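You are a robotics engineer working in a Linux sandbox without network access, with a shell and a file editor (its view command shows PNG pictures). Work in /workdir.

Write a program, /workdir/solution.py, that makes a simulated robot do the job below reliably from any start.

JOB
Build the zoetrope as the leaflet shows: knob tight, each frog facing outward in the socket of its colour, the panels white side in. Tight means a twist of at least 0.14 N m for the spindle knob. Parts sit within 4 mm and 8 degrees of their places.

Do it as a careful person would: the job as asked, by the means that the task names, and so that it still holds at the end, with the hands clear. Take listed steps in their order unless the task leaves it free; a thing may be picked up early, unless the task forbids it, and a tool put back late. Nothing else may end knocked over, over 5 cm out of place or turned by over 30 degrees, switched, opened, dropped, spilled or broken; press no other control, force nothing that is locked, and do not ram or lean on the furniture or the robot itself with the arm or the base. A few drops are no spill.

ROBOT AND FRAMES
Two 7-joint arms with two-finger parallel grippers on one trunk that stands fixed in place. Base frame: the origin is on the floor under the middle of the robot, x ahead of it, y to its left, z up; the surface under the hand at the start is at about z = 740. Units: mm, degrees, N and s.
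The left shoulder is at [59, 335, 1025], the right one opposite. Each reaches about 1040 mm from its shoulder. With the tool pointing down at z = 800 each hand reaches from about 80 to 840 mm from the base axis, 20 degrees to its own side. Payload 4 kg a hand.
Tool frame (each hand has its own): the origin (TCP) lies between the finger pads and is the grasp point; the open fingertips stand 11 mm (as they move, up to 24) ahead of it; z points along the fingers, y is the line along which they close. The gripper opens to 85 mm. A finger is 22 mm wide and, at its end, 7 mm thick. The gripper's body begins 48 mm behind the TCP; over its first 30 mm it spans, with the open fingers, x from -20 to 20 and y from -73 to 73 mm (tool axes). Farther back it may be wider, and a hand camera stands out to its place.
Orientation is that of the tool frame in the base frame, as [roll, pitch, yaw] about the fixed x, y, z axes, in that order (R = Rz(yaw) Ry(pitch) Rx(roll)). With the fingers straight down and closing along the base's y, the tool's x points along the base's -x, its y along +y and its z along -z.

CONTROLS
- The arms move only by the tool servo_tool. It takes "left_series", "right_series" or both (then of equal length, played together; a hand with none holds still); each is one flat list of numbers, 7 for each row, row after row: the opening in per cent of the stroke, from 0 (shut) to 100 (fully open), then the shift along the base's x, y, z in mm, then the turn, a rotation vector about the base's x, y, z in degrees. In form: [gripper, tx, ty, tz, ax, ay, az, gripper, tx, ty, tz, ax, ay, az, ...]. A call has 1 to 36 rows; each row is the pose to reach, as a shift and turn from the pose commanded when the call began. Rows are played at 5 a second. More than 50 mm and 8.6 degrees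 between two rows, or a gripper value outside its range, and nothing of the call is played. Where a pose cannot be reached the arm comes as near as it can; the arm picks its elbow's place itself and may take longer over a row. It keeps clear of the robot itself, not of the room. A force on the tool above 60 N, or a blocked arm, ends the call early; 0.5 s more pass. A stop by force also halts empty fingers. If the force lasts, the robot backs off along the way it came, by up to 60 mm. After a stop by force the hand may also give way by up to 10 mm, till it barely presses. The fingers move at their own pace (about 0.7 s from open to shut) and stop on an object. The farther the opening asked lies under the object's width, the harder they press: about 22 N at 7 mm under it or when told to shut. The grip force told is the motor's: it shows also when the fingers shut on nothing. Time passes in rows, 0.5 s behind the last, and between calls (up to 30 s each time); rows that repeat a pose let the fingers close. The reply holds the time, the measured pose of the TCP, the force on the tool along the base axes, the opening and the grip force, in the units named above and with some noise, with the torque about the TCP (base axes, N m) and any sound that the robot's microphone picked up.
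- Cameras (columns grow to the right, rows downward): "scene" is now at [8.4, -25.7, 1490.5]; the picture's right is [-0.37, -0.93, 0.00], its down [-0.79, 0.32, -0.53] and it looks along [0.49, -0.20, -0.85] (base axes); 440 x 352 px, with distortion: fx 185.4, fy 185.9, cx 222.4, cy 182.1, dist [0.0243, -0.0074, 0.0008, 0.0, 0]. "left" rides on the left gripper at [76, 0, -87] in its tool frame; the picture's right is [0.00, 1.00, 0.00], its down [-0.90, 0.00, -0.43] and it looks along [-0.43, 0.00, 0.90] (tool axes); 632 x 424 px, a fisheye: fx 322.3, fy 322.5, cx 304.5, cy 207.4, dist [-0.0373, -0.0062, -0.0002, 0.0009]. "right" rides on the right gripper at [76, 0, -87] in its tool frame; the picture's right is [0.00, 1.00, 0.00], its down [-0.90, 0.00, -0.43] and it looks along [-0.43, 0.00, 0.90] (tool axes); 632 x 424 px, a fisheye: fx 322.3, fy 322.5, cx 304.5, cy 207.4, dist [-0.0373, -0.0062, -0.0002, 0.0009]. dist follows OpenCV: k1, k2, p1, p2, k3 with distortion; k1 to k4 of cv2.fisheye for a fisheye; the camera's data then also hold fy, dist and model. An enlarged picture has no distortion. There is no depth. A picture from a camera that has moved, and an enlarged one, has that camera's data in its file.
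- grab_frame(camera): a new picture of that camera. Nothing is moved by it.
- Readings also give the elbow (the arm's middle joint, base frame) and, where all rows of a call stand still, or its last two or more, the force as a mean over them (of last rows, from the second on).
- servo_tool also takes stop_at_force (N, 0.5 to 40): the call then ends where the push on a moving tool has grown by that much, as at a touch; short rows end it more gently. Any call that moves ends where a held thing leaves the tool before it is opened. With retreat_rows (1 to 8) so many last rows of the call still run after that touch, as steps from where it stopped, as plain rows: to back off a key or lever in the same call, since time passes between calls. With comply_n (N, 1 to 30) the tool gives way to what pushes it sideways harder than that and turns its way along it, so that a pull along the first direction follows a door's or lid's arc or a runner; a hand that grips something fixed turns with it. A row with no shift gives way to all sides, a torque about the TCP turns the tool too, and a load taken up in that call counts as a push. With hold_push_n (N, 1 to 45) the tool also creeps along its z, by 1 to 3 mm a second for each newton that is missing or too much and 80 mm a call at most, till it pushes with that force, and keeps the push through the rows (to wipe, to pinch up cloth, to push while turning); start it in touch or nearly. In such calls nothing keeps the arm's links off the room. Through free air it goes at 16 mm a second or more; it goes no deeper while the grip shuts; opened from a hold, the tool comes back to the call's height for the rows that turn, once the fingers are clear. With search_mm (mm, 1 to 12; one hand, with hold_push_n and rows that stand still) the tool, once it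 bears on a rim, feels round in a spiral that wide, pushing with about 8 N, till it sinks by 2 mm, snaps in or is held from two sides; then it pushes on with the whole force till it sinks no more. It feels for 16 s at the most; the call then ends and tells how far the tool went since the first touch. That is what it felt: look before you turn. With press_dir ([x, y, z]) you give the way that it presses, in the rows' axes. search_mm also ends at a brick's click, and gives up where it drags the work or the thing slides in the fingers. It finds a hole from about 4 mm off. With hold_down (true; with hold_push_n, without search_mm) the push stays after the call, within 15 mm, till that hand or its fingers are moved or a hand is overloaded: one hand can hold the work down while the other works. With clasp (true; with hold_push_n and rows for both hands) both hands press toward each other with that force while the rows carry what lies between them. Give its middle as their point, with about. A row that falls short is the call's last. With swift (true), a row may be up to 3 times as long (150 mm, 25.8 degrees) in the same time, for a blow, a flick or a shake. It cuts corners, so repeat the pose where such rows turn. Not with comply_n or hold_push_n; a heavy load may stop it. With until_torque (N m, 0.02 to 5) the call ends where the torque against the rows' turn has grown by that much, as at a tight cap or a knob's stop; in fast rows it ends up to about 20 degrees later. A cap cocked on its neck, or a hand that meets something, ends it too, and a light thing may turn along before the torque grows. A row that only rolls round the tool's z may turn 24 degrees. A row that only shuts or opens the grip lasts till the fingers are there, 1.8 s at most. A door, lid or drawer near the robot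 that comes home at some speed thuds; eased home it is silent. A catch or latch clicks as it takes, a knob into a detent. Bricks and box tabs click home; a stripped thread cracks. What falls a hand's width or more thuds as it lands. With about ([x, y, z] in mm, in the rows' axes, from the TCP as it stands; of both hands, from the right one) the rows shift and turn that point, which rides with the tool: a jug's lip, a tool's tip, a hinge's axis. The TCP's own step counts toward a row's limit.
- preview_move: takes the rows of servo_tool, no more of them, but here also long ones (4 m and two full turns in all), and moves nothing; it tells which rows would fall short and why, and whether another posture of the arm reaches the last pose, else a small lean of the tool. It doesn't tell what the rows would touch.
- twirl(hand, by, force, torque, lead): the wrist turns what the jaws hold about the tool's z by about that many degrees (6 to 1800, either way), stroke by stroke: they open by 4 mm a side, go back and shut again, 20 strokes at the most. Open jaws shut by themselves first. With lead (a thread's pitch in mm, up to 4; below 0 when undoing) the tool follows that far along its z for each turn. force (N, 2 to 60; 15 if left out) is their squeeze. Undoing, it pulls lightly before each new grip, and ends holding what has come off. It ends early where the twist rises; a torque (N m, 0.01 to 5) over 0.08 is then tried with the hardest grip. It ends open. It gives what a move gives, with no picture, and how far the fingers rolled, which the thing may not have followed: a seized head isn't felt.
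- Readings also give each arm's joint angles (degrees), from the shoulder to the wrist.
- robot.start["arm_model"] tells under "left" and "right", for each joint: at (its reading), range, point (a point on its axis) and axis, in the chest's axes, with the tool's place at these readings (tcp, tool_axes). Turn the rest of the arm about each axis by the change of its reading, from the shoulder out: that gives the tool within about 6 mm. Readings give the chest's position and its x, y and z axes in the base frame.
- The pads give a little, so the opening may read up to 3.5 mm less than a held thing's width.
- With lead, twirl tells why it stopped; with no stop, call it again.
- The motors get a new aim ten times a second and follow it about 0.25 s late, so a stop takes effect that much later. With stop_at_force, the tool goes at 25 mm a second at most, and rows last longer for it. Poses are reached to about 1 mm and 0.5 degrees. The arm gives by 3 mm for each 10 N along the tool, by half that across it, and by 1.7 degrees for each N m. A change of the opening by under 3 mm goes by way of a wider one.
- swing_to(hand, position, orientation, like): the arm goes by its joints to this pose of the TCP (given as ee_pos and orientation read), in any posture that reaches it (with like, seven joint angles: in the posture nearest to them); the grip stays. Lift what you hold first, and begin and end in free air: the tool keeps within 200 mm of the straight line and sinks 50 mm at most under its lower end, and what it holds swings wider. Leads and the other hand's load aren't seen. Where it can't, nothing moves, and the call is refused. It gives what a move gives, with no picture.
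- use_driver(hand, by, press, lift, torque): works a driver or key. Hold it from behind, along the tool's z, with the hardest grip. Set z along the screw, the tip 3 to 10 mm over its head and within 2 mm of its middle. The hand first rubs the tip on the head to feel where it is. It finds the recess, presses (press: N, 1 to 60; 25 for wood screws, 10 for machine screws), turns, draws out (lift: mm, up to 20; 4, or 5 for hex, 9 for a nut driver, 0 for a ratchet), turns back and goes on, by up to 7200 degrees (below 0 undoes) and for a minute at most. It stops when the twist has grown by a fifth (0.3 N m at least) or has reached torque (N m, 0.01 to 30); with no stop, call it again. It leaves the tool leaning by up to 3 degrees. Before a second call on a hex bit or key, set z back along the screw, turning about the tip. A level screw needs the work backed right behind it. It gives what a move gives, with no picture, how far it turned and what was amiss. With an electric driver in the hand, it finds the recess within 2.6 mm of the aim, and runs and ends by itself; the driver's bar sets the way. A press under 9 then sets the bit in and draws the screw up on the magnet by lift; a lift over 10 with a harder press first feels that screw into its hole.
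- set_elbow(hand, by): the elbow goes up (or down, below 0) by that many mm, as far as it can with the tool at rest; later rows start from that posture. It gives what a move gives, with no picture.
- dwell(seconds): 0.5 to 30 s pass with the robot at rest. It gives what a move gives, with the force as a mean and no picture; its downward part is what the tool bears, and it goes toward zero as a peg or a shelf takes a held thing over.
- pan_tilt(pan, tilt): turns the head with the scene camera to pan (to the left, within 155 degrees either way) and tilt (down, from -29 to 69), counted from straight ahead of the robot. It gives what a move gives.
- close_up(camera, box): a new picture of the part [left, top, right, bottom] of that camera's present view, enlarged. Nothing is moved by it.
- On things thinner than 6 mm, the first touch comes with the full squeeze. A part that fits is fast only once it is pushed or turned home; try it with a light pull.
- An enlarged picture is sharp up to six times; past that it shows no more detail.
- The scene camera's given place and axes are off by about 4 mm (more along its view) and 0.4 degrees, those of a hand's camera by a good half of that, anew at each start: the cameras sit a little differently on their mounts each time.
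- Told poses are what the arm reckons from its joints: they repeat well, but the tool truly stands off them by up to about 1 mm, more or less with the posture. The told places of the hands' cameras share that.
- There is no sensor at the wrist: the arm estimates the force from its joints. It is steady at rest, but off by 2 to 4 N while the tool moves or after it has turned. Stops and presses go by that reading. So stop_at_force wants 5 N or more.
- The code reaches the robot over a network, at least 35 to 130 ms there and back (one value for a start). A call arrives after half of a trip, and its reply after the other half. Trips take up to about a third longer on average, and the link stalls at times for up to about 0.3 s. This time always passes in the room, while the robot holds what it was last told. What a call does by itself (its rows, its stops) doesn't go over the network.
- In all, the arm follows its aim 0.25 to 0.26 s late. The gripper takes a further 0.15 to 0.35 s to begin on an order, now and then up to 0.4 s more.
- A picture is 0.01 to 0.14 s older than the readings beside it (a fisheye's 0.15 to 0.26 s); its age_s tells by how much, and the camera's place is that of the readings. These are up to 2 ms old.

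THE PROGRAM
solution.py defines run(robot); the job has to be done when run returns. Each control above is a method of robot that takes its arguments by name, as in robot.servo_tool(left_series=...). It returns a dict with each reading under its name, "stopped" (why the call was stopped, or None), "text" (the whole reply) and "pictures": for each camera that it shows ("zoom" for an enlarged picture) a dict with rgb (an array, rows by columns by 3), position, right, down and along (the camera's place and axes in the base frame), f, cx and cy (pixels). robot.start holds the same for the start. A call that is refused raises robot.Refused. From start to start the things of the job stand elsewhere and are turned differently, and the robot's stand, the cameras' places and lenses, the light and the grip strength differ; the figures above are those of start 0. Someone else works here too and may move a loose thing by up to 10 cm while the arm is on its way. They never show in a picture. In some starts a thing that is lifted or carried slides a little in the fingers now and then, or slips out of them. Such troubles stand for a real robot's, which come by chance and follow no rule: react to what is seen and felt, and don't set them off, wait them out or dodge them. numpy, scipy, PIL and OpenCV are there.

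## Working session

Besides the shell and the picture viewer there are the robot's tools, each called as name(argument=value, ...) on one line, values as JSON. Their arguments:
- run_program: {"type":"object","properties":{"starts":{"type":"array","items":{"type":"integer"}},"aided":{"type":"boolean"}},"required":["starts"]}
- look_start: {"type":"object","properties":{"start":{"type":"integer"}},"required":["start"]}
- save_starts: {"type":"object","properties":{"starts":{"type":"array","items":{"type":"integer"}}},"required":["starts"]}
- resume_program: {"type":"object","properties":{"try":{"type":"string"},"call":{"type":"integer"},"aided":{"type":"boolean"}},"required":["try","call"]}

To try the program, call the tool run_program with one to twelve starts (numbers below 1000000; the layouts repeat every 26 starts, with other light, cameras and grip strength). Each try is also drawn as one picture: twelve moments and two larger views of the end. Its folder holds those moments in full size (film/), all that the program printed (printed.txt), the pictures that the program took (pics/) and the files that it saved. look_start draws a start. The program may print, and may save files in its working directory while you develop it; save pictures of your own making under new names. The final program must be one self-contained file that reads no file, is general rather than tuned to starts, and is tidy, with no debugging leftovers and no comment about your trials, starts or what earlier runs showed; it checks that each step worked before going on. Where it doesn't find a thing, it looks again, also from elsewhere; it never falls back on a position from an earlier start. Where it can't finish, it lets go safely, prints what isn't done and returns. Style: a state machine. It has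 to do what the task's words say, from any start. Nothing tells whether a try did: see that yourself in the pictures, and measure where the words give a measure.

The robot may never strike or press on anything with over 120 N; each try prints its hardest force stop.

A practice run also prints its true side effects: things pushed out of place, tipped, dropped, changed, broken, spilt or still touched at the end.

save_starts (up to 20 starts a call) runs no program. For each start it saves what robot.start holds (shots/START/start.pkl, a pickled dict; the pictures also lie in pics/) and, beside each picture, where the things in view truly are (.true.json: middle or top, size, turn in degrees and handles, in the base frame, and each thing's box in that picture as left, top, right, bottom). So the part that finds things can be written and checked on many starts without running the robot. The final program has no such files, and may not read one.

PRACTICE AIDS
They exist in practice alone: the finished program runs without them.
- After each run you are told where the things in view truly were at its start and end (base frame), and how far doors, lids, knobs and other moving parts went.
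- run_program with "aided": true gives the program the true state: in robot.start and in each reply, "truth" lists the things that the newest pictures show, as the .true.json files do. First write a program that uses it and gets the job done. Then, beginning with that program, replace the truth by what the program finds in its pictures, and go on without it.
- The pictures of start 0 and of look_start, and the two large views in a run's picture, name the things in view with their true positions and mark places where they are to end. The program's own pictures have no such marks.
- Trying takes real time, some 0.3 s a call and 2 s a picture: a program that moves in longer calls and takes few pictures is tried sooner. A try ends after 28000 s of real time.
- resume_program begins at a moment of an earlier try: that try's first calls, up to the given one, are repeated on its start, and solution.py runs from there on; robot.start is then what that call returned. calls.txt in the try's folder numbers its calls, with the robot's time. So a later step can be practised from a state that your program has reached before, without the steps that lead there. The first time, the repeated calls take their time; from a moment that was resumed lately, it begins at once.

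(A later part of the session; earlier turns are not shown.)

```bash
cd /workdir && wc -l src/*.py tools/*.py tools/*.sh && cat src/00_head.py src/10_geometry.py
```

```text
    18 src/00_head.py
   444 src/10_geometry.py
    64 src/15_colour.py
   232 src/20_robot.py
   278 src/30_parts.py
   231 src/40_vision.py
   153 src/45_scene.py
   195 src/50_plan.py
   517 src/60_machine.py
    59 tools/base.py
    25 tools/c1.py
    15 tools/c2.py
    14 tools/c3.py
    89 tools/debug.py
    18 tools/f1.py
    32 tools/fit1.py
    30 tools/fit2.py
    20 tools/fit3.py
    57 tools/fit4.py
    14 tools/fit5.py
    14 tools/fit6.py
    55 tools/fit7.py
    18 tools/g1.py
    20 tools/g2.py
     9 tools/k1.py
    10 tools/k2.py
    12 tools/k3.py
    24 tools/kin.py
    27 tools/lib.py
    15 tools/mont.py
    10 tools/p1.py
    61 tools/replay.py
    25 tools/s1.py
    13 tools/s2.py
    17 tools/s3.py
     8 tools/t1.py
     7 tools/t2.py
    17 tools/truth.py
     8 tools/v1.py
     3 tools/exp.sh
     6 tools/final.sh
  2884 total
"""Builds the zoetrope: platter on the spindle, knob tight, eight frogs, eight panels.

Every part is found in the head camera's survey, measured from close by with a
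hand camera, picked up, measured again in the hand, lowered until it is felt to
be home, and checked in a last picture. The state machine is at the end.
Units are mm, degrees and N.
"""

import contextlib
import copy
import functools
import itertools
from collections import namedtuple
from enum import Enum, auto

import cv2
import numpy as np
from scipy.spatial.transform import Rotation
# --------------------------------------------------------------------------
# Frames, cameras and edge fitting
# --------------------------------------------------------------------------

EX, EY, UP = np.eye(3)


def unit(v):
    v = np.asarray(v, float)
    return v / (np.linalg.norm(v, axis=-1, keepdims=True) + 1e-12)


def norm(v):
    return float(np.linalg.norm(v))


def wrap(angle, period=360.0):
    return (angle + period / 2) % period - period / 2


def heading(v):
    return float(np.degrees(np.arctan2(v[1], v[0])))


def level(angle):
    """The level unit vector with this heading."""
    return np.array([np.cos(np.radians(angle)), np.sin(np.radians(angle)), 0.0])


def angle_between(a, b):
    return float(np.degrees(np.arccos(np.clip(unit(a) @ unit(b), -1, 1))))


def turn(vector):
    """The rotation matrix of a rotation vector in degrees."""
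    return cv2.Rodrigues(np.radians(np.asarray(vector, float)))[0]


def turn_vector(matrix):
    return Rotation.from_matrix(matrix).as_rotvec(degrees=True)


class Pose:
    """A rigid transform: axes R (as columns) and origin p."""

    def __init__(self, R=None, p=(0, 0, 0)):
        self.R = np.eye(3) if R is None else np.asarray(R, float)
        self.p = np.array(p, float)

    @staticmethod
    def upright(p, yaw=0.0):
        return Pose(turn(UP * yaw), p)

    def __matmul__(self, other):
        return Pose(self.R @ other.R, self.R @ other.p + self.p)

    def __call__(self, points):
        return np.asarray(points, float) @ self.R.T + self.p

    def inv(self):
        return Pose(self.R.T, -self.R.T @ self.p)

    def shifted(self, by):
        """Shifted in the parent's axes."""
        return Pose(self.R, self.p + by)

    def nudged(self, step):
        """Shifted by step[:3] and turned by step[3:] in its own axes."""
        return self @ Pose(turn(step[3:6]), step[:3])

    def swung(self, vector, pivot):
        """Turned about a point, both given in its own frame."""
        return self @ Pose(turn(vector), pivot) @ Pose(p=-pivot)

    def gap(self, other):
        """Distance and angle to another pose."""
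        return norm(self.p - other.p), norm(turn_vector(self.R.T @ other.R))

    @property
    def yaw(self):
        return heading(self.R[:, 0])

    @property
    def tilt(self):
        return angle_between(self.R[:, 2], UP)


def told_camera(picture):
    axes = np.stack([picture["right"], picture["down"], picture["along"]], 1)
    return Pose(Rotation.from_matrix(axes).as_matrix(), picture["position"])


class View:
    """A picture together with the camera that took it."""

    def __init__(self, picture, mount_error=Pose()):
        self.rgb = np.ascontiguousarray(picture["rgb"][..., :3], np.uint8)
        self.told = told_camera(picture)
        self.pose = self.told @ mount_error
        self.focal = np.array([picture["f"], picture.get("fy", picture["f"])], float)
        self.centre = np.array([picture["cx"], picture["cy"]], float)
        self.model = picture.get("model")
        self.dist = np.asarray(picture.get("dist", np.zeros(5)), float)
        self.size = np.array(self.rgb.shape[1::-1])
        self.smooth = cv2.GaussianBlur(self.rgb.astype(np.float32), (0, 0), 0.8)
        self.blind = None

    def _spread(self, angle):
        """Distance from the picture's centre, over f, of a ray at this angle."""
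        k = self.dist
        if self.model == "fisheye":
            a2 = angle * angle
            return angle * (1 + a2 * (k[0] + a2 * (k[1] + a2 * (k[2] + a2 * k[3]))))
        r = np.tan(np.minimum(angle, 1.1 if self.model else 1.55))
        return r * (1 + r * r * (k[0] + r * r * k[1]))

    def project(self, points):
        q = (np.asarray(points, float) - self.pose.p) @ self.pose.R
        side = np.hypot(q[..., 0], q[..., 1]) + 1e-9
        scale = self._spread(np.arctan2(side, q[..., 2])) / side
        return q[..., :2] * scale[..., None] * self.focal + self.centre

    def rays(self, pixels):
        q = (np.asarray(pixels, float) - self.centre) / self.focal
        r = np.hypot(q[..., 0], q[..., 1]) + 1e-9
        if self.model:
            table = np.linspace(0, 1.4 if self.model == "fisheye" else 1.1, 600)
            angle = np.interp(r, self._spread(table), table)
        else:
            angle = np.arctan(r)
        local = np.concatenate([q * (np.sin(angle) / r)[..., None], np.cos(angle)[..., None]], -1)
        return local @ self.pose.R.T

    def on_level(self, pixels, z):
        """Where the rays of these pixels meet the level plane at height z."""
        rays = self.rays(pixels)
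        return self.pose.p + rays * ((z - self.pose.p[2]) / rays[..., 2])[..., None]

    def scale(self, point):
        """Pixels per mm near a point."""
        side = unit(np.cross(np.asarray(point) - self.pose.p, self.pose.R[:, 1]))
        return norm(self.project(point + side) - self.project(point))

    def shows(self, pixels, margin=3):
        inside = np.all((pixels >= margin) & (pixels <= self.size - 1 - margin), -1)
        return inside if self.blind is None else inside & (self.sample(pixels, self.blind) == 0)

    def sample(self, pixels, image=None):
        image = self.smooth if image is None else image
        pixels = np.asarray(pixels, np.float32)
        count = pixels[..., 0].size
        padded = np.zeros((count // 1000 + 1, 1000, 2), np.float32)
        padded.reshape(-1, 2)[:count] = pixels.reshape(-1, 2)
        values = cv2.remap(image, padded, None, cv2.INTER_LINEAR, borderMode=cv2.BORDER_REPLICATE)
        return values.reshape((-1,) + image.shape[2:])[:count].reshape(pixels.shape[:-1] + image.shape[2:])

    def showing(self, mask):
        """The same camera with a mask for its picture."""
        twin = copy.copy(self)
        twin.smooth = cv2.GaussianBlur(np.dstack([mask, mask]).astype(np.float32) * 100, (0, 0), 1.0)
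        return twin

    def without(self, clouds):
        """The same view, blind where these convex bodies, given in the base frame, cover it."""
        twin = copy.copy(self)
        twin.blind = np.zeros(self.rgb.shape[:2], np.uint8) if self.blind is None else self.blind.copy()
        for cloud in clouds:
            ahead = cloud[(cloud - self.pose.p) @ self.pose.R[:, 2] > 10]
            if len(ahead) > 2:
                Outline(ahead, Pose(), self).fill(twin.blind)
        twin.blind = cv2.dilate(twin.blind, np.ones((5, 5), np.uint8))
        return twin

    def around(self, point, radius, scale):
        """The part of the picture around a point, with so many pixels per mm there."""
        along = unit(point - self.pose.p)
        right = unit(np.cross(self.pose.R[:, 1], along))
        size = int(2 * radius * scale)
        return redrawn([self], right, along, scale * norm(point - self.pose.p), [size / 2] * 2, [size] * 2)


def redrawn(views, right, along, focal, centre, size):
    """Views taken from one place, joined into the picture of another camera there."""
    picture = dict(rgb=np.zeros((size[1], size[0], 3), np.uint8), position=views[0].pose.p, right=right,
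                   down=np.cross(along, right), along=along, f=focal, cx=centre[0], cy=centre[1])
    grid = np.stack(np.meshgrid(np.arange(size[0]), np.arange(size[1])), -1)
    rays = View(picture).rays(grid)
    inmost = np.zeros(grid.shape[:2])
    for view in views:
        corners = view.rays(view.size * np.array([(0, 0), (0, 1), (1, 0), (1, 1)]))
        near = np.nonzero(rays @ view.pose.R[:, 2] > (corners @ view.pose.R[:, 2]).min())
        pixels = view.project(view.pose.p + rays[near])
        depth = np.minimum(pixels, view.size - 1 - pixels).min(-1)
        better = depth > inmost[near]
        where = near[0][better], near[1][better]
        picture["rgb"][where], inmost[where] = view.sample(pixels[better], view.rgb), depth[better]
    return View(picture)


def meeting_point(views, pixels):
    """The point nearest to one ray from each view."""
    across = [np.eye(3) - np.outer(ray, ray) for ray in (view.rays(at) for view, at in zip(views, pixels))]
    return np.linalg.solve(sum(across) + 1e-9 * np.eye(3), sum(a @ view.pose.p for a, view in zip(across, views)))


def segment(a, b, count, trim=0.12):
    """Points along a line and their tangents, as an array of n by 2 by 3."""
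    a, b = np.asarray(a, float), np.asarray(b, float)
    points = a + np.linspace(trim, 1 - trim, count)[:, None] * (b - a)
    return np.stack([points, np.broadcast_to(unit(b - a), points.shape)], 1)


def rectangle(half_x, half_y, z, count_x, count_y):
    corners = [(half_x, -half_y, z), (half_x, half_y, z), (-half_x, half_y, z), (-half_x, -half_y, z)]
    return np.concatenate([segment(corners[i], corners[(i + 1) % 4], count_x if i % 2 else count_y)
                           for i in range(4)])


def arc(radius, z, count, middle=0.0, span=360.0):
    a = np.radians(middle + span * ((np.arange(count) + 0.5) / count - 0.5))
    points = np.stack([radius * np.cos(a), radius * np.sin(a), np.full(count, float(z))], 1)
    return np.stack([points, np.stack([-np.sin(a), np.cos(a), 0 * a], 1)], 1)


def placed(pose, edges):
    return np.stack([pose(edges[:, 0]), edges[:, 1] @ pose.R.T], 1)


def globe(count):
    """So many directions, evenly spread."""
    k = np.arange(count) + 0.5
    z, a = 1 - 2 * k / count, k * np.pi * (3 - np.sqrt(5))
    return np.stack([np.sqrt(1 - z * z) * np.cos(a), np.sqrt(1 - z * z) * np.sin(a), z], 1)


def lump(centre, radii, count, power=2.0):
    """Points on an ellipsoid; a higher power makes it more like a box."""
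    directions = globe(count)
    return np.add(centre, np.multiply(radii, directions / np.linalg.norm(directions, power, 1, keepdims=True)))


def block(xs, ys, zs):
    return np.array(list(itertools.product(xs, ys, zs)), float)


class Outline:
    """The outline in a view of a convex body, given as points in its own frame."""

    def __init__(self, cloud, pose, view):
        pixels = view.project(pose(cloud))
        corners = cv2.convexHull(pixels.astype(np.float32), returnPoints=False)[:, 0]
        self.pixels, self.points = pixels[corners], cloud[corners]

    def covers(self, pixels, margin=0.0):
        along = unit(np.roll(self.pixels, -1, 0) - self.pixels)
        offset = pixels[:, None] - self.pixels
        return (along[:, 0] * offset[..., 1] - along[:, 1] * offset[..., 0]).min(1) > -margin

    def edges(self, spacing):
        """Edges along the outline, so many pixels apart."""
        lengths = np.linalg.norm(np.roll(self.pixels, -1, 0) - self.pixels, axis=1)
        marks = np.r_[0, np.cumsum(lengths)]
        part, side = np.modf(np.interp(np.arange(spacing / 2, marks[-1], spacing), marks, np.arange(len(marks))))
        side = side.astype(int)
        steps = (np.roll(self.points, -1, 0) - self.points)[side]
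        return np.stack([self.points[side] + part[:, None] * steps, unit(steps)], 1)

    def fill(self, image, value=1):
        return cv2.fillConvexPoly(image, np.round(self.pixels * 16).astype(np.int32), value, shift=4)


def silhouette(clouds, pose, view, spacing, screens=()):
    """Edges, so many mm apart, around the joint outline of convex pieces, but not across the screens."""
    outlines = [Outline(cloud, pose, view) for cloud in [*clouds, *screens]]
    scale = view.scale(pose(clouds[0][0]))
    found = []
    for outline in outlines[:len(clouds)]:
        edges = outline.edges(spacing * scale)
        pixels = view.project(pose(edges[:, 0]))
        hidden = np.zeros(len(edges), bool)
        for other in outlines:
            if other is not outline:
                hidden |= other.covers(pixels, 0.4 * scale)
        found.append(edges[~hidden])
    return np.concatenate(found)


def find_edges(view, edges, reach, floor=2.5):
    """Looks across each model edge, up to reach pixels, for a step in colour.

    Returns the pixels found, the edges' normals and which edges were found.
    """
    at = view.project(edges[:, 0])
    along = unit(view.project(edges[:, 0] + 0.2 * edges[:, 1]) - at)
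    normal = along[:, ::-1] * [1, -1]
    steps = np.arange(-np.ceil(reach) - 1.5, np.ceil(reach) + 1.75, 0.5)
    lanes = np.array([-2.0, -1.0, 0.0, 1.0, 2.0])
    grid = (at[:, None, None] + steps[None, :, None, None] * normal[:, None, None]
            + lanes[None, None, :, None] * along[:, None, None])
    profile = view.sample(grid).mean(2)
    slope = np.linalg.norm(profile[:, 2:] - profile[:, :-2], axis=2)
    inner, offsets = slope[:, 1:-1], steps[2:-2]
    peaks = (inner >= slope[:, :-2]) & (inner >= slope[:, 2:]) & (inner > floor)
    merit = peaks * np.sqrt(inner) * np.exp(-0.7 * (offsets / reach) ** 2)
    rows, best = np.arange(len(at)), merit.argmax(1)
    before, peak, after = (slope[rows, best + i] for i in range(3))
    shift = offsets[best] + np.clip(0.25 * (after - before) / (2 * peak - before - after + 1e-6), -0.5, 0.5)
    found = (merit[rows, best] > 0) & view.shows(at, 3 + reach)
    return at + shift[:, None] * normal, normal, found


def solve(residuals, start, rounds=4, soft=None, prior=None):
    """Gauss-Newton fit. Residuals past soft count less; prior holds values near zero."""
    x = np.array(start, float)
    stiffness = np.zeros(len(x)) if prior is None else np.asarray(prior, float) ** 2
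    for _ in range(rounds):
        r = residuals(x)
        J = np.stack([(residuals(x + 0.02 * e) - r) / 0.02 for e in np.eye(len(x))], 1)
        weight = np.ones(len(r)) if soft is None else 1 / (1 + (r / soft) ** 2) ** 1.5
        normal = J.T @ (J * weight[:, None]) + np.diag(stiffness + 1e-6)
        step = np.linalg.solve(normal, -J.T @ (r * weight) - stiffness * x)
        x += step
        if np.abs(step).max() < 0.003:
            break
    return x


def fit_edges(views, model, start, reaches, prior=None):
    """Fits the values x of model(x, view), a set of edges, to the views.

    reaches are the search widths in mm, from coarse to fine. Returns the
    values and the share of the model's edges that lie on edges in the views.
    """
    x = np.array(start, float)
    share = 0.0
    for reach in reaches:
        matches, shown = [], 0
        for view in views:
            edges = model(x, view)
            scale = view.scale(edges[:, 0].mean(0))
            matches.append((view, scale) + find_edges(view, edges, max(2.0, reach * scale)))
            shown += view.shows(view.project(edges[:, 0]), 3 + reach * scale).sum()

        def residuals(values):
            return np.concatenate([
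                ((view.project(model(values, view)[ok, 0]) - pixels[ok]) * normal[ok]).sum(1) / scale
                for view, scale, pixels, normal, ok in matches])

        if sum(match[4].sum() for match in matches) < 2 * len(x) + 2:
            return x, 0.0
        grain = 0.7 / min(match[1] for match in matches)
        x = solve(residuals, x, 4, max(grain, reach * 0.4), prior)
        share = float((np.abs(residuals(x)) < max(0.3, grain)).sum() / max(shown, 1))
    return x, share


Fit = namedtuple("Fit", "pose merit")

ROUND = (0, 0, 30, 30, 30, 30)
LEVEL = (0, 0, 30, 30, 30, 0)
STANDING = (0, 0, 0.1, 30, 30, 0)
STIFF = (0.3, 0.3, 0.3, 0.1, 0.1, 0.1)
FREE = (0.02,) * 6


def fit_pose(views, edges, pose, reaches, prior=FREE, frame=None):
    """Refines the pose of a rigid thing. edges(pose, view) gives its edges in its own frame.

    prior tells how firmly it is held along and about the axes of frame, else of its own.
    """
    frame = frame or pose
    inside = frame.inv() @ pose
    step, share = np.zeros(6), 0.0
    for reach in reaches:
        own = {view: placed(inside, edges(frame.nudged(step) @ inside, view)) for view in views}
        seen = [view for view in views if len(own[view])]
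        if not seen:
            return Fit(pose, 0.0)
        step, share = fit_edges(seen, lambda x, view: placed(frame.nudged(x), own[view]), step, [reach], prior)
    return Fit(frame.nudged(step) @ inside, share)


def hunt(view, lines, xs, ys, yaws, z):
    """The upright pose, of those on a grid, at which these edges run best along edges in the view."""
    logs = cv2.GaussianBlur(np.log(view.smooth + 30), (0, 0), 1.0)
    slopes = cv2.Sobel(logs, -1, 1, 0) + 1j * cv2.Sobel(logs, -1, 0, 1)
    field = -(slopes ** 2).sum(2) / ((abs(slopes) ** 2).sum(2) + 0.08)
    field = cv2.GaussianBlur(np.dstack([field.real, field.imag]).astype(np.float32), (0, 0), 2.0)
    places = block(xs, ys, [z])
    best = []
    for yaw in yaws:
        edges = placed(Pose.upright((0, 0, 0), yaw), lines)
        at = view.project(places[:, None] + edges[:, 0])
        along = unit(view.project(places[:, None] + edges.sum(1)) - at) @ [1, 1j]
        merit = (view.sample(at, field) @ [1, -1j] * along ** 2 * view.shows(at)).real.mean(1)
        best.append((merit.max(), yaw, places[merit.argmax()]))
    _, yaw, place = max(best)
    return Pose.upright(place, yaw)


def solid(xs, ys, zs, rounding=0.0, frame=Pose()):
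    """A box with rounded upright edges, as one row: axes, middle, half sizes, rounding."""
    spans = np.array([xs, ys, zs], float)
    return np.r_[frame.R.ravel(), frame(spans.mean(1)), np.ptp(spans, axis=1) / 2, rounding][None]


def post(radius, low, high):
    return solid((-radius, radius), (-radius, radius), (low, high), radius)


def moved(pose, solids):
    axes = pose.R @ solids[:, :9].reshape(-1, 3, 3)
    return np.c_[axes.reshape(-1, 9), pose(solids[:, 9:12]), solids[:, 12:]]


def distances(solids, points):
    """How far each point is from each solid; below 0 it is inside."""
    local = (points[None] - solids[:, None, 9:12]) @ solids[:, :9].reshape(-1, 3, 3)
    rounding = solids[:, None, 15]
    x, y, z = np.moveaxis(np.abs(local) - solids[:, None, 12:15], -1, 0)

    def corner(a, b):
        return np.hypot(np.maximum(a, 0), np.maximum(b, 0)) + np.minimum(np.maximum(a, b), 0)

    return corner(corner(x + rounding, y + rounding) - rounding, z)


def balls(xs, ys, zs, radius):
    """Balls that fill a box, as rows of centre and radius."""
    def spread(low, high):
        slack = max(0.0, (high - low) / 2 - radius)
        return (low + high) / 2 + np.linspace(-slack, slack, 1 + int(np.ceil(slack / (0.85 * radius) - 0.05)))

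    centres = block(spread(*xs), spread(*ys), spread(*zs))
    return np.c_[centres, np.full(len(centres), radius)]


def clearance(solids, body, pose, enough=40.0):
    """The narrowest gap between solids and a body of balls at this pose, up to enough."""
    centres = pose(body[:, :3])
    middle = (centres.min(0) + centres.max(0)) / 2
    span = (np.linalg.norm(centres - middle, axis=1) + body[:, 3]).max()
    near = solids[distances(solids, middle[None])[:, 0] < span + enough]
    return float((distances(near, centres) - body[:, 3]).min(initial=enough))
```

```bash
cd /workdir && cat src/15_colour.py src/20_robot.py
```

```text
# --------------------------------------------------------------------------
# Colours
# --------------------------------------------------------------------------

COLOURS = ("red", "orange", "yellow", "green", "teal", "blue", "purple", "pink")

# Each tint is the logarithm of red over green and of blue over green.
TINTS = {
    "red": [(1.05, -0.18), (0.85, -0.15)], "orange": [(0.6, -0.72), (0.68, -1.05)],
    "yellow": [(0.12, -0.8), (0.2, -1.05), (0.25, -1.4)], "green": [(-0.42, -0.53)],
    "teal": [(-0.62, -0.11)], "blue": [(-0.27, 0.3)], "purple": [(0.38, 0.45)], "pink": [(0.62, 0.14), (0.8, 0.17)],
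    "brass": [(0.34, -0.8), (0.42, -1.05)],
    "plain": [(0.0, 0.0), (0.05, -0.2), (0.15, -0.45), (0.3, -0.52), (0.2, -0.1), (0.4, -0.3), (0.52, -0.44)],
}


def tints(view):
    logs = np.log(view.smooth + 8)
    return logs[..., ::2] - logs[..., 1:2]


def _tint_table():
    names = np.array([name for name, samples in TINTS.items() for _ in samples])
    samples = np.concatenate(list(TINTS.values()))
    grid = np.stack(np.meshgrid(*[np.arange(-100, 100) / 50] * 2, indexing="ij"), -1)
    return names[np.linalg.norm(grid[:, :, None] - samples, axis=-1).argmin(-1)]


TINT_NAMES = _tint_table()


def coloured(view, *names):
    """The mask of the pixels that have one of these colours."""
    cell = np.clip(np.round(tints(view) * 50) + 100, 0, 199).astype(int)
    return np.isin(TINT_NAMES, names).astype(np.uint8)[cell[..., 0], cell[..., 1]]


def disc(diameter):
    return cv2.getStructuringElement(cv2.MORPH_ELLIPSE, (2 * int(diameter / 2) + 1,) * 2)


def centroid(mask):
    moments = cv2.moments(mask)
    return np.array([moments["m10"], moments["m01"]]) / max(moments["m00"], 1e-6)


Blob = namedtuple("Blob", "place area mask")


def blobs(view, mask, z, least, gap=2.5):
    """The patches of a mask, largest first, with place and area as if they lay at height z."""
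    below = view.on_level(view.size / 2, z)
    scale = view.scale(below)
    mask = cv2.morphologyEx(mask, cv2.MORPH_OPEN, disc(max(2.0, 1.2 * scale)))
    count, labels, stats, centres = cv2.connectedComponentsWithStats(
        cv2.morphologyEx(mask, cv2.MORPH_CLOSE, disc(gap * scale)))
    found = []
    for k in np.nonzero(stats[1:, cv2.CC_STAT_AREA] > 12)[0] + 1:
        corners = view.on_level(centres[k] + [(0, 0), (1, 0), (0, 1)], z)
        area = stats[k, cv2.CC_STAT_AREA] * (norm(corners[0] - view.pose.p) ** 2
                                             * norm(np.cross(*np.diff(unit(corners - view.pose.p), axis=0))))
        if area >= least and view.rays(centres[k])[2] < -0.3:
            found.append(Blob(corners[0], area, (labels == k) * mask))
    return sorted(found, key=lambda blob: -blob.area)
# --------------------------------------------------------------------------
# The robot: arms, grippers and cameras
# --------------------------------------------------------------------------

SIDES = ("left", "right")
STROKE = 85.0
PACE = 36.0
LENS = np.array([76.0, 0.0, -87.0])


class Setback(Exception):
    """A step did not work; the state machine looks again and repeats it."""


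class NoWay(Setback):
    """An arm cannot get to where it is wanted; it has not moved."""


def fingers_down(yaw, pitch=0.0):
    """Tool axes with the camera side at this heading; pitch lowers the camera side."""
    return turn(UP * yaw) @ np.diag([1.0, -1.0, -1.0]) @ turn(-EY * pitch)


def backed(tool, distance):
    """A tool pose drawn back along the fingers."""
    return tool.shifted(-distance * tool.R[:, 2])


def tip_ahead(width):
    """How far the fingertips stand ahead of the TCP at this opening."""
    return np.sqrt(57.15 ** 2 - (width / 2 - 5) ** 2) - 32.4


def eased(count):
    """Fractions of a move for so many rows, gentle at both ends."""
    t = np.arange(1, count + 1) / count
    return t if count < 4 else t - 0.35 * np.sin(2 * np.pi * t) / (2 * np.pi)


class Camera:
    """One of the three cameras, with the correction found for its mount."""

    def __init__(self, rig, name):
        self.rig, self.name = rig, name
        self.error = Pose()
        self.lens = View(rig.robot.start["pictures"][name]) if name in rig.robot.start["pictures"] else self.frame()

    def frame(self):
        self.lens = View(self.rig.robot.grab_frame(camera=self.name)["pictures"][self.name], self.error)
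        return self.lens

    def zoom(self, point, radius):
        """A close-up of the ball with this centre and radius, blind where the fingers are."""
        arm = self.rig.arms.get(self.name)
        if arm:
            self.lens.told = arm.pose @ arm.mount
        self.lens.pose = self.lens.told @ self.error
        middle = np.clip(self.lens.project(point), 12, self.lens.size - 13)
        half = max(10.0, radius * self.lens.scale(np.asarray(point, float)))
        box = np.r_[np.maximum(middle - half, 0), np.minimum(middle + half, self.lens.size)]
        reply = self.rig.robot.close_up(camera=self.name, box=[int(round(b)) for b in box])
        view = View(reply["pictures"]["zoom"], self.error)
        return view.without([arm.pose(block(*box[:3])) for box in finger_boxes(arm.width)]) if arm else view


class Arm:
    """One arm: its readings, its reach and its moves."""

    def __init__(self, rig, side):
        self.rig, self.side = rig, side
        self.sign = 1.0 if side == "left" else -1.0
        model = rig.robot.start["arm_model"][side]
        joints = np.array(model["point"])
        self.shoulder = np.r_[joints[0, :2], joints[1, 2]] + rig.reading["chest position"]
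        self.upper, self.fore = norm(joints[3] - joints[1]), norm(joints[5] - joints[3])
        self.hand = norm(model["tcp"] - joints[5])
        self.park = Pose(fingers_down(45 * self.sign), (270, 550 * self.sign, 1110))
        self.opening = min(STROKE, self.width)
        self.camera = Camera(rig, side)
        self.mount = self.pose.inv() @ self.camera.lens.told

    def _read(self, name):
        return np.array(self.rig.reading[f"{self.side}_{name}"], float)

    @property
    def pose(self):
        axes = Rotation.from_euler("xyz", self._read("orientation"), degrees=True).as_matrix()
        return Pose(axes, self._read("ee_pos"))

    @property
    def width(self):
        return float(self._read("grip_width"))

    @property
    def force(self):
        return self._read("contact_force")

    @property
    def torque(self):
        return self._read("torque")

    @property
    def joints(self):
        return self._read("joint angles")

    # Kinematics, with the elbow straight up and the links' small sideways offsets left out.

    def posture(self, pose):
        """The joint angles for a pose, and how much farther the arm could stretch."""
        wrist = pose.p - self.hand * pose.R[:, 2] - self.shoulder
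        upper, fore = self.upper, self.fore
        bend = np.arccos(np.clip((wrist @ wrist - upper ** 2 - fore ** 2) / (2 * upper * fore), -1, 1))
        lean = angle_between(UP, wrist) - heading([upper + fore * np.cos(bend), fore * np.sin(bend)])
        hand = (turn(UP * heading(wrist)) @ turn(EY * (lean + np.degrees(bend)))).T @ pose.R
        joints = [-self.sign * heading(wrist), lean, 0.0, np.degrees(bend), self.sign * heading(hand[:, 2]),
                  angle_between(UP, hand[:, 2]), -self.sign * heading(hand[2])]
        return np.array(joints), upper + fore - norm(wrist)

    def room(self, *poses, winding=True):
        """How far, in about degrees, the arm stays from its limits at these poses; below 0 they are out of reach."""
        rooms = []
        for pose in poses:
            q, stretch = self.posture(pose)
            rooms += [120 - abs(q[1]), 142 - q[3], (150 - abs(q[4])) / 2, 113 - q[5], q[5] - 12, (stretch - 4) / 2]
            if winding:
                rooms.append((168 - abs(q[6])) / 2)
        return min(rooms)

    def leg(self, start, end, pace=PACE, wrist=None):
        """The rows of a straight move. Given the last joint's angle, it turns the way that keeps it in range."""
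        lean = angle_between(start.R[:, 2], end.R[:, 2]) * unit(np.cross(start.R[:, 2], end.R[:, 2]))
        roll = turn_vector((turn(lean) @ start.R).T @ end.R)[2]

        def at(t):
            return Pose(turn(lean * t) @ start.R @ turn(UP * roll * t), start.p + t * (end.p - start.p))

        if wrist is not None:
            for t in np.linspace(0, 1, 9):
                wrist += wrap(self.posture(at(t))[0][6] - wrist)
            if abs(wrist) > 180:
                roll -= 360 * np.sign(wrist) * self.sign
        count = int(np.ceil(max(norm(end.p - start.p) / pace, np.hypot(norm(lean), roll) / 6.2, 1)))
        return [at(t) for t in eased(count)]

    # Moves.

    def _series(self, rows, origin):
        series, last = [], np.zeros(3)
        for pose in rows:
            short = turn_vector(pose.R @ origin.R.T)
            last = min(short, short - 360 * unit(short), key=lambda vector: norm(vector - last))
            series += [100 * self.opening / STROKE, *(pose.p - origin.p), *last]
        return {f"{self.side}_series": [float(value) for value in series]}

    def way_home(self):
        """Rows that lead up, over everything on the table, to the parking place."""
        x, y, z = self.pose.p
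        high = Pose(self.pose.R, (min(x, 430.0), y, max(z, 1080.0)))
        return self.leg(self.pose, high) + self.leg(high, self.park, wrist=self.joints[6])

    def can_follow(self, rows, onward):
        """Asks the robot whether it can go through these rows from where it is, and on through some more poses."""
        some = [rows[int(k)] for k in np.linspace(0, len(rows) - 1, min(len(rows), 24))] + onward
        try:
            reply = self.rig.robot.preview_move(**self._series(some, self.pose))
        except self.rig.robot.Refused:
            return False
        return "fall short" not in reply["text"]

    def play(self, rows, origin=None, **options):
        """One servo call through these rows; origin is the pose taken as commanded now."""
        return self.rig.call("servo_tool", **self._series(rows, origin or self.pose), **options)

    def follow(self, rows, again=True):
        """Goes through free air and comes to rest at the last row."""
        origin, waiting = self.pose, rows + rows[-1:]
        while waiting:
            batch = list(itertools.takewhile(lambda pose: origin.gap(pose)[1] < 165, waiting[:36]))
            stopped = self.play(batch, origin)["stopped"]
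            if stopped:
                raise Setback(f"the {self.side} arm {stopped}")
            origin, waiting = batch[-1], waiting[len(batch):]
        distance, angle = self.pose.gap(origin)
        if distance > 2.5 or angle > 1.5:
            if not again:
                raise Setback(f"the {self.side} arm fell short by {distance:.0f} mm and {angle:.0f} degrees")
            self.follow(self.leg(self.pose, origin), again=False)

    def move(self, target, pace=PACE):
        self.follow(self.leg(self.pose, target, pace))

    def feel(self, target, force, step=2.0):
        """Goes straight toward a pose until it touches something; tells whether it did."""
        return bool(self.play(self.leg(self.pose, target, step)[:36], stop_at_force=force)["stopped"])

    def grip(self, opening):
        self.opening = min(opening, STROKE)
        self.play([self.pose] * 4)

    def swing(self, target):
        """Goes by the joints to a pose, and into the posture that the kinematics above describe."""
        self.rig.call("swing_to", hand=self.side, position=target.p.tolist(), like=self.posture(target)[0].tolist(),
                      orientation=Rotation.from_matrix(target.R).as_euler("xyz", degrees=True).tolist())

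    @property
    def twisted(self):
        """Whether the shoulder or the wrist has slipped into its mirrored posture."""
        return abs(self.joints[2]) > 95 or self.joints[5] < 0

    @property
    def parked(self):
        return self.pose.gap(self.park)[0] < 10


class Rig:
    """The robot with its latest readings."""

    def __init__(self, robot):
        self.robot = robot
        self.reading = dict(robot.start)
        self.arms = {}
        for side in SIDES:
            self.arms[side] = Arm(self, side)
        self.head = Camera(self, "scene")

    def call(self, control, **arguments):
        reply = getattr(self.robot, control)(**arguments)
        self.reading.update(reply)
        return reply

    def other(self, arm):
        return self.arms["left" if arm.side == "right" else "right"]
```

```bash
cd /workdir && cat src/30_parts.py
```

```text
# --------------------------------------------------------------------------
# The things on the table, each in its own frame: origin under its middle, z up
# --------------------------------------------------------------------------

TABLE, BOARD = 740.0, 11.0
STATIONS = [Pose.upright((0, 0, 0), 45 * k) for k in range(8)]

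Grasp = namedtuple("Grasp", "tool opening width cost")


def pinch(point, yaw, pitch, depth, opening, width, cost=0.0):
    """A grasp whose fingertips reach past a point by this depth."""
    axes = fingers_down(yaw, pitch)
    return Grasp(Pose(axes, np.asarray(point, float) + axes[:, 2] * (depth - tip_ahead(width))), opening, width, cost)


def flanks(radius, low, high, bearing, count):
    """The two sides of an upright cylinder seen from this bearing."""
    return np.concatenate([segment(level(bearing + side) * radius + UP * low,
                                   level(bearing + side) * radius + UP * high, count) for side in (90, -90)])


class Thing:
    """Something with a pose (None while unknown), edges to fit and solids to keep clear of."""

    name = ""
    pose = None
    lines = solids = None

    def edges(self, pose, view):
        return self.lines


class Board(Thing):
    name = "platter's board"
    lines = rectangle(153, 139, BOARD, 16, 16)
    solids = solid((-153, 153), (-139, 139), (-20, BOARD))


class Rack(Thing):
    """The board with the panels' row of slots along its x and eight small holders beside them."""

    name = "rack"
    SLOTS = [Pose(p=(38 * (k - 3.5), 0, BOARD)) for k in range(8)]
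    HOLDERS = [Pose(p=(x, y, BOARD)) for x in (-111, -37, 37, 111) for y in (-100, -175)]
    lines = np.concatenate([placed(Pose(p=-87.5 * EY), Board.lines)]
                           + [placed(holder, rectangle(8, 8, 12, 2, 2)) for holder in HOLDERS]
                           + [segment(slot((0, y, 55)), slot((0, y, 100)), 3) for slot in SLOTS for y in (-38, 38)])
    solids = np.concatenate([moved(Pose(p=-87.5 * EY), Board.solids)]
                            + [solid((-8, 8), (-8, 8), (0, 12), frame=holder) for holder in HOLDERS]
                            + [solid((-6, 6), (-42, 42), (0, 14), frame=slot) for slot in SLOTS])


class Leaflet(Thing):
    """A tent card; the origin is the middle of its front edge."""

    name = "leaflet"
    FACE = Pose(turn(-60 * EY)) @ Pose(p=151 * EX)
    lines = placed(FACE, rectangle(151, 210.5, 0, 14, 18))
    solids = np.concatenate([solid((-151, 151), (-211, 211), (-40, 0), frame=FACE),
                             solid((140, 305), (-211, 211), (0, 262))])


class Foot(Thing):
    name = "foot"
    RADIUS, COLLAR, SPINDLE = 87.0, 32.0, 82.0
    lines = np.concatenate([arc(RADIUS, 15, 36, 0, 220), arc(RADIUS, 3, 14, 180, 100), arc(22.7, COLLAR, 16)])
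    solids = np.concatenate([post(RADIUS, 0, 15), post(65, 0, 22), post(23, 0, COLLAR), post(4, 0, SPINDLE)])

    def edges(self, pose, view):
        bearing = heading(pose.inv()(view.pose.p))
        return np.concatenate([arc(self.RADIUS, 15, 40, bearing + 180, 220), arc(22.7, self.COLLAR, 30, bearing, 240),
                               flanks(3.95, self.COLLAR, 72, bearing, 10), arc(2.0, self.SPINDLE, 10)])


class Part(Thing):
    """A thing that is built in.

    clouds are its convex pieces and body is a set of balls that fills it. All
    of it lies within size of its middle, and it is held at its handle. It goes
    into its seat along its z, by travel from where it enters. A fit with at
    least the merit sure counts as having found it.
    """

    clouds = body = middle = handle = station = None
    size, travel, sure = 0.0, 0.0, 0.0
    merit, setbacks = 0.0, 0
    fitted = False

    @property
    def place(self):
        return self.pose(self.middle)

    def grasps(self):
        """The grasps, in its own frame, with which it can be built in."""
        raise NotImplementedError

    def spare_grasps(self):
        """Grasps that leave room for the other hand to take it over."""
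        return []

    def lowest(self, pose):
        return min(pose(cloud)[:, 2].min() for cloud in self.clouds)


class Platter(Part):
    name = "platter"
    RADIUS, FLOOR, HUB = 119.0, 6.0, 40.0
    SOCKETS = [station @ Pose(p=(66, 0, 6)) for station in STATIONS]
    SLOTS = [station @ Pose.upright((106, 0, 6), 180) for station in STATIONS]
    SOCKET_LINES = np.concatenate([rectangle(10.85, 10.85, 11, 6, 6), rectangle(5.75, 5.75, 11, 3, 3)])
    SLOT_LINES = rectangle(5.3, 41.3, 16, 2, 12)
    HUB_GRASP = pinch(UP * HUB, 0, 0, 10, 42, 31.8)
    middle = handle = UP * 20
    size, travel, sure = 120.0, 50.0, 0.4

    def __init__(self):
        self.lines = np.concatenate([placed(socket, self.SOCKET_LINES) for socket in self.SOCKETS]
                                    + [placed(slot, self.SLOT_LINES) for slot in self.SLOTS])
        self.solids = np.concatenate([post(self.RADIUS, 0, self.FLOOR), post(16, 0, self.HUB)]
                                     + [solid((-11, 11), (-11, 11), (0, 11), frame=socket) for socket in self.SOCKETS]
                                     + [solid((-5.3, 5.3), (-42, 42), (0, 16), frame=slot) for slot in self.SLOTS])
        self.clouds = [np.concatenate([arc(self.RADIUS, z, 40)[:, 0] for z in (0, 22)])]
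        centres = np.concatenate([arc(radius, 11, radius // 3)[:, 0] for radius in (108, 80, 50, 25)])
        self.body = np.c_[centres, np.full(len(centres), 11.0)]

    def grasps(self):
        return [pinch(UP * self.HUB, yaw, 0, 28, 58, 31.8) for yaw in np.arange(22.5, 360, 45)]


class Knob(Part):
    """A knurled nut with a closed cap on top and a neck below."""

    name, tints = "knob", ("brass", "yellow")
    middle = handle = UP * 16.5
    size, travel, sure = 25.0, 9.0, 0.4
    LEAD = 1.25
    PROFILE = ((13.7, 9.5), (13.7, 23.3), (8.2, 26.0))
    clouds = [np.concatenate([arc(radius, z, 60)[:, 0] for radius, z in PROFILE]),
              np.concatenate([arc(7.7, z, 40)[:, 0] for z in (0.5, 10)])]
    solids = np.concatenate([post(13.7, 9.5, 26), post(7.7, 0, 10)])
    body = np.array([(0, 0, 16.5, 14), (0, 0, 7, 7.5)])

    def edges(self, pose, view):
        above = unit(pose.inv()(view.pose.p))[2]
        rings = [(8.2, 26), (12.5, 23.8)] if above > 0.3 else [(7.3, 0), (3.8, 0)] if above < -0.3 else []
        return np.concatenate([silhouette(self.clouds, pose, view, 2.0)] + [arc(*ring, 20) for ring in rings])

    def grasps(self):
        return [pinch(self.middle, yaw, 0, depth, opening, 27.8, (45 - opening + 6 - depth) / 4)
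                for yaw in range(0, 360, 20) for depth, opening in ((6, 45), (6, 37), (2, 37))]

    def spare_grasps(self):
        return [pinch(UP * z, yaw, pitch, depth, 29, 15.4) for yaw in range(0, 360, 15)
                for pitch, z, depth in ((180, 0, 7.5), (90, -3.5, 7), (-90, -3.5, 7))]


class Frog(Part):
    """A frog on a square stem, looking along its x. Each colour shows another moment of the hop."""

    PITCHES = (0, 14, 12, 6, 0, -6, -12, -10)
    STEMS = (27.1, 35.7, 47.9, 58.6, 63.5, 57.2, 46.0, 33.9)
    LEGS = (6.75, 8.1, 10.25, 10.5, 10.2, 10.25, 10.1, 8.0)
    TRUNK = np.array([15.3, 12.35, 9.45])
    size, travel, sure = 50.0, 11.0, 0.7

    def __init__(self, station):
        self.station, self.colour = station, COLOURS[station]
        self.name = f"{self.colour} frog"
        self.tints = ("yellow", "brass") if self.colour == "yellow" else (self.colour,)
        stem, leg = self.STEMS[station], self.LEGS[station]
        self.middle = self.handle = np.array([0.9, 0, stem])
        self.trunk = trunk = Pose(turn(-EY * self.PITCHES[station]), self.middle)
        self.skin = [trunk(lump(0, self.TRUNK, 900, 3.2)), block((-4, 4), (-4, 4), (0, stem))]
        self.eyes = []
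        self.solids = [solid((-4, 4), (-4, 4), (0, stem)), solid((-15.3, 15.3), (-12.4, 12.4), (-10, 9.5), 8, trunk)]
        beads = [(x, y, 0, 9.5) for x in (-6, 6) for y in (-3.2, 3.2)]
        for side in (-1, 1):
            self.skin += [trunk(lump((10.5, 9 * side, -7.9), (3.8, 2.85, 4.5), 120)),
                          trunk(lump((-9, 10.5 * side, -leg), (9, 4.2, leg), 300))]
            self.eyes += [trunk(lump((8, 7 * side, 10.7), 4.7, 200))]
            self.solids += [solid((-17, -1), 10.5 * side + np.array([-4, 4]), (1 - 2 * leg, 0), 4, trunk),
                            moved(trunk @ Pose(p=(8, 7 * side, 0)), post(4.7, 0, 15.2))]
            beads += [(-9 + x, 10.5 * side, z * (leg - 4) - leg, 4.2) for x, z in ((-5, 0), (4, 0), (0, -1), (0, 0))]
            beads += [(10.5, 9 * side, -8.5, 3.6)]
        beads = np.array(beads + [(8, -7, 10.7, 4.7), (8, 7, 10.7, 4.7)])
        self.body = np.r_[balls((0, 0), (0, 0), (0, stem - 5), 4.5), np.c_[trunk(beads[:, :3]), beads[:, 3]]]
        self.clouds, self.solids = self.skin + self.eyes, np.concatenate(self.solids)
        self.bare = min(cloud[:, 2].min() for cloud in self.skin[2:])

    def behind_trunk(self, points, eye):
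        sight = points + np.arange(0, 32, 2.0)[:, None, None] * unit(eye - points)
        return np.linalg.norm(self.trunk.inv()(sight) / self.TRUNK, 3.2, -1).min(0) < 1.02

    def skin_edges(self, pose, view):
        return silhouette(self.skin, pose, view, 1.6, self.eyes)

    def edges(self, pose, view):
        rims = silhouette(self.eyes, pose, view, 1.6)
        return np.r_[self.skin_edges(pose, view), rims[~self.behind_trunk(rims[:, 0], pose.inv()(view.pose.p))]]

    def grasps(self):
        return [pinch(self.middle, yaw, pitch, 10, width + play, width, abs(pitch) / 5 + cost + (17 - play) / 4)
                for yaw, width, cost in ((0, 26.5, 0), (180, 26.5, 0), (90, 33, 7), (270, 33, 7))
                for pitch in (0, -15, 15, -30, 30) for play in (17, 10)]

    def spare_grasps(self):
        highest = max(5.0, self.bare - 15)
        found = []
        for yaw, pitch, depth in itertools.product(range(0, 360, 15), range(-180, 180, 15), (7, 4.5, 2.5, 1)):
            if abs(pitch) >= 60:
                cost = abs(wrap(yaw, 90)) / 10 + abs(abs(pitch) - 90) / 30 + (7 - depth) / 2
                found += [pinch(UP * z, yaw, pitch, depth, 22, 8, cost + (highest - z) / 8)
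                          for z in np.arange(highest, -3, -6.0)]
        return found


class Panel(Part):
    """A panel whose white side looks along its x. A slot hides it up to the height sunk."""

    HALF, HEIGHT = 38.0, 100.0
    middle, handle = UP * 50, UP * 92
    size, travel, sure = 65.0, 16.0, 0.5
    clouds = [block((-2, 2), (-HALF, HALF), (0, HEIGHT))]
    solids = solid((-2, 2), (-HALF, HALF), (0, HEIGHT))
    body = balls((0, 0), (-HALF, HALF), (0, HEIGHT), 5.0)
    WHITE = placed(Pose(turn(90 * EY), UP * 50), rectangle(48, 36, 2, 12, 12))
    sunk = 16.0

    def __init__(self, number):
        self.name = f"panel {number + 1}"

    def edges(self, pose, view):
        edges = silhouette(self.clouds, pose, view, 3.0)
        if unit(pose.inv()(view.pose.p) - self.middle)[0] > 0.1:
            edges = np.r_[edges, self.WHITE]
        return edges[edges[:, 0, 2] > self.sunk]

    def grasps(self):
        return [pinch(self.handle, yaw, pitch, 13, 20, 4, abs(pitch) / 3)
                for yaw in (90, 270) for pitch in (0, -15, 15)]


def finger_boxes(opening):
    """The fingers in the tool frame, as spans along x, y and z and the size of balls to fill them."""
    tip, inner = tip_ahead(opening), opening / 2
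    return [(xs, sorted(side * np.array(ys)), zs, radius) for side in (-1, 1) for xs, ys, zs, radius in (
        ((-11, 11), (inner, inner + 6.5), (tip - 37.5, tip), 3.25),
        ((-8, 8), (inner + 4, inner + 13.5), (tip - 45, tip - 7), 4.75),
        ((-19, 19), (inner + 2, inner + 32), (-75, tip - 41), 9))]


def gripper_boxes(opening):
    """The fingers, the gripper's body, the camera and the wrist."""
    return finger_boxes(opening) + [
        ((-20, 20), (-46, 46), (-100, -48), 13), ((-20, 20), (-73, 73), (-100, -68), 13),
        ((-55, -30), (-17, 17), (-122, -80), 12), ((-38, 38), (-38, 38), (-175, -97), 25),
        ((63, 97), (-17, 17), (-117, -83), 12), ((30, 80), (-45, 45), (-175, -128), 20),
        ((-48, 48), (-48, 48), (-370, -150), 48)]


@functools.lru_cache(None)
def gripper_body(opening):
    return np.concatenate([balls(*box) for box in gripper_boxes(opening)])


def gripper_solids(opening):
    return np.concatenate([solid(*box[:3]) for box in gripper_boxes(opening)])


def finger_edges(side, width):
    """The edges of one finger's pad, in the tool frame, as the hand camera sees them."""
    tip, inner = tip_ahead(width), width / 2
    lines = [((11, 6.5, -6), (11, 6.5, -37.4), 10), ((9.7, 0.8, -1.65), (9.7, 5.7, -1.65), 8),
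             ((4, 0, 0), (-4, 0, 0), 6), ((-11, 0, -7), (-11, 0, -24), 10),
             ((11, 2.3, -37.45), (11, 5.7, -37.45), 3)]
    return np.concatenate([segment(*((np.add(end, (0, inner, tip)) * (1, side, 1)) for end in (a, b)), count)
                           for a, b, count in lines])
```

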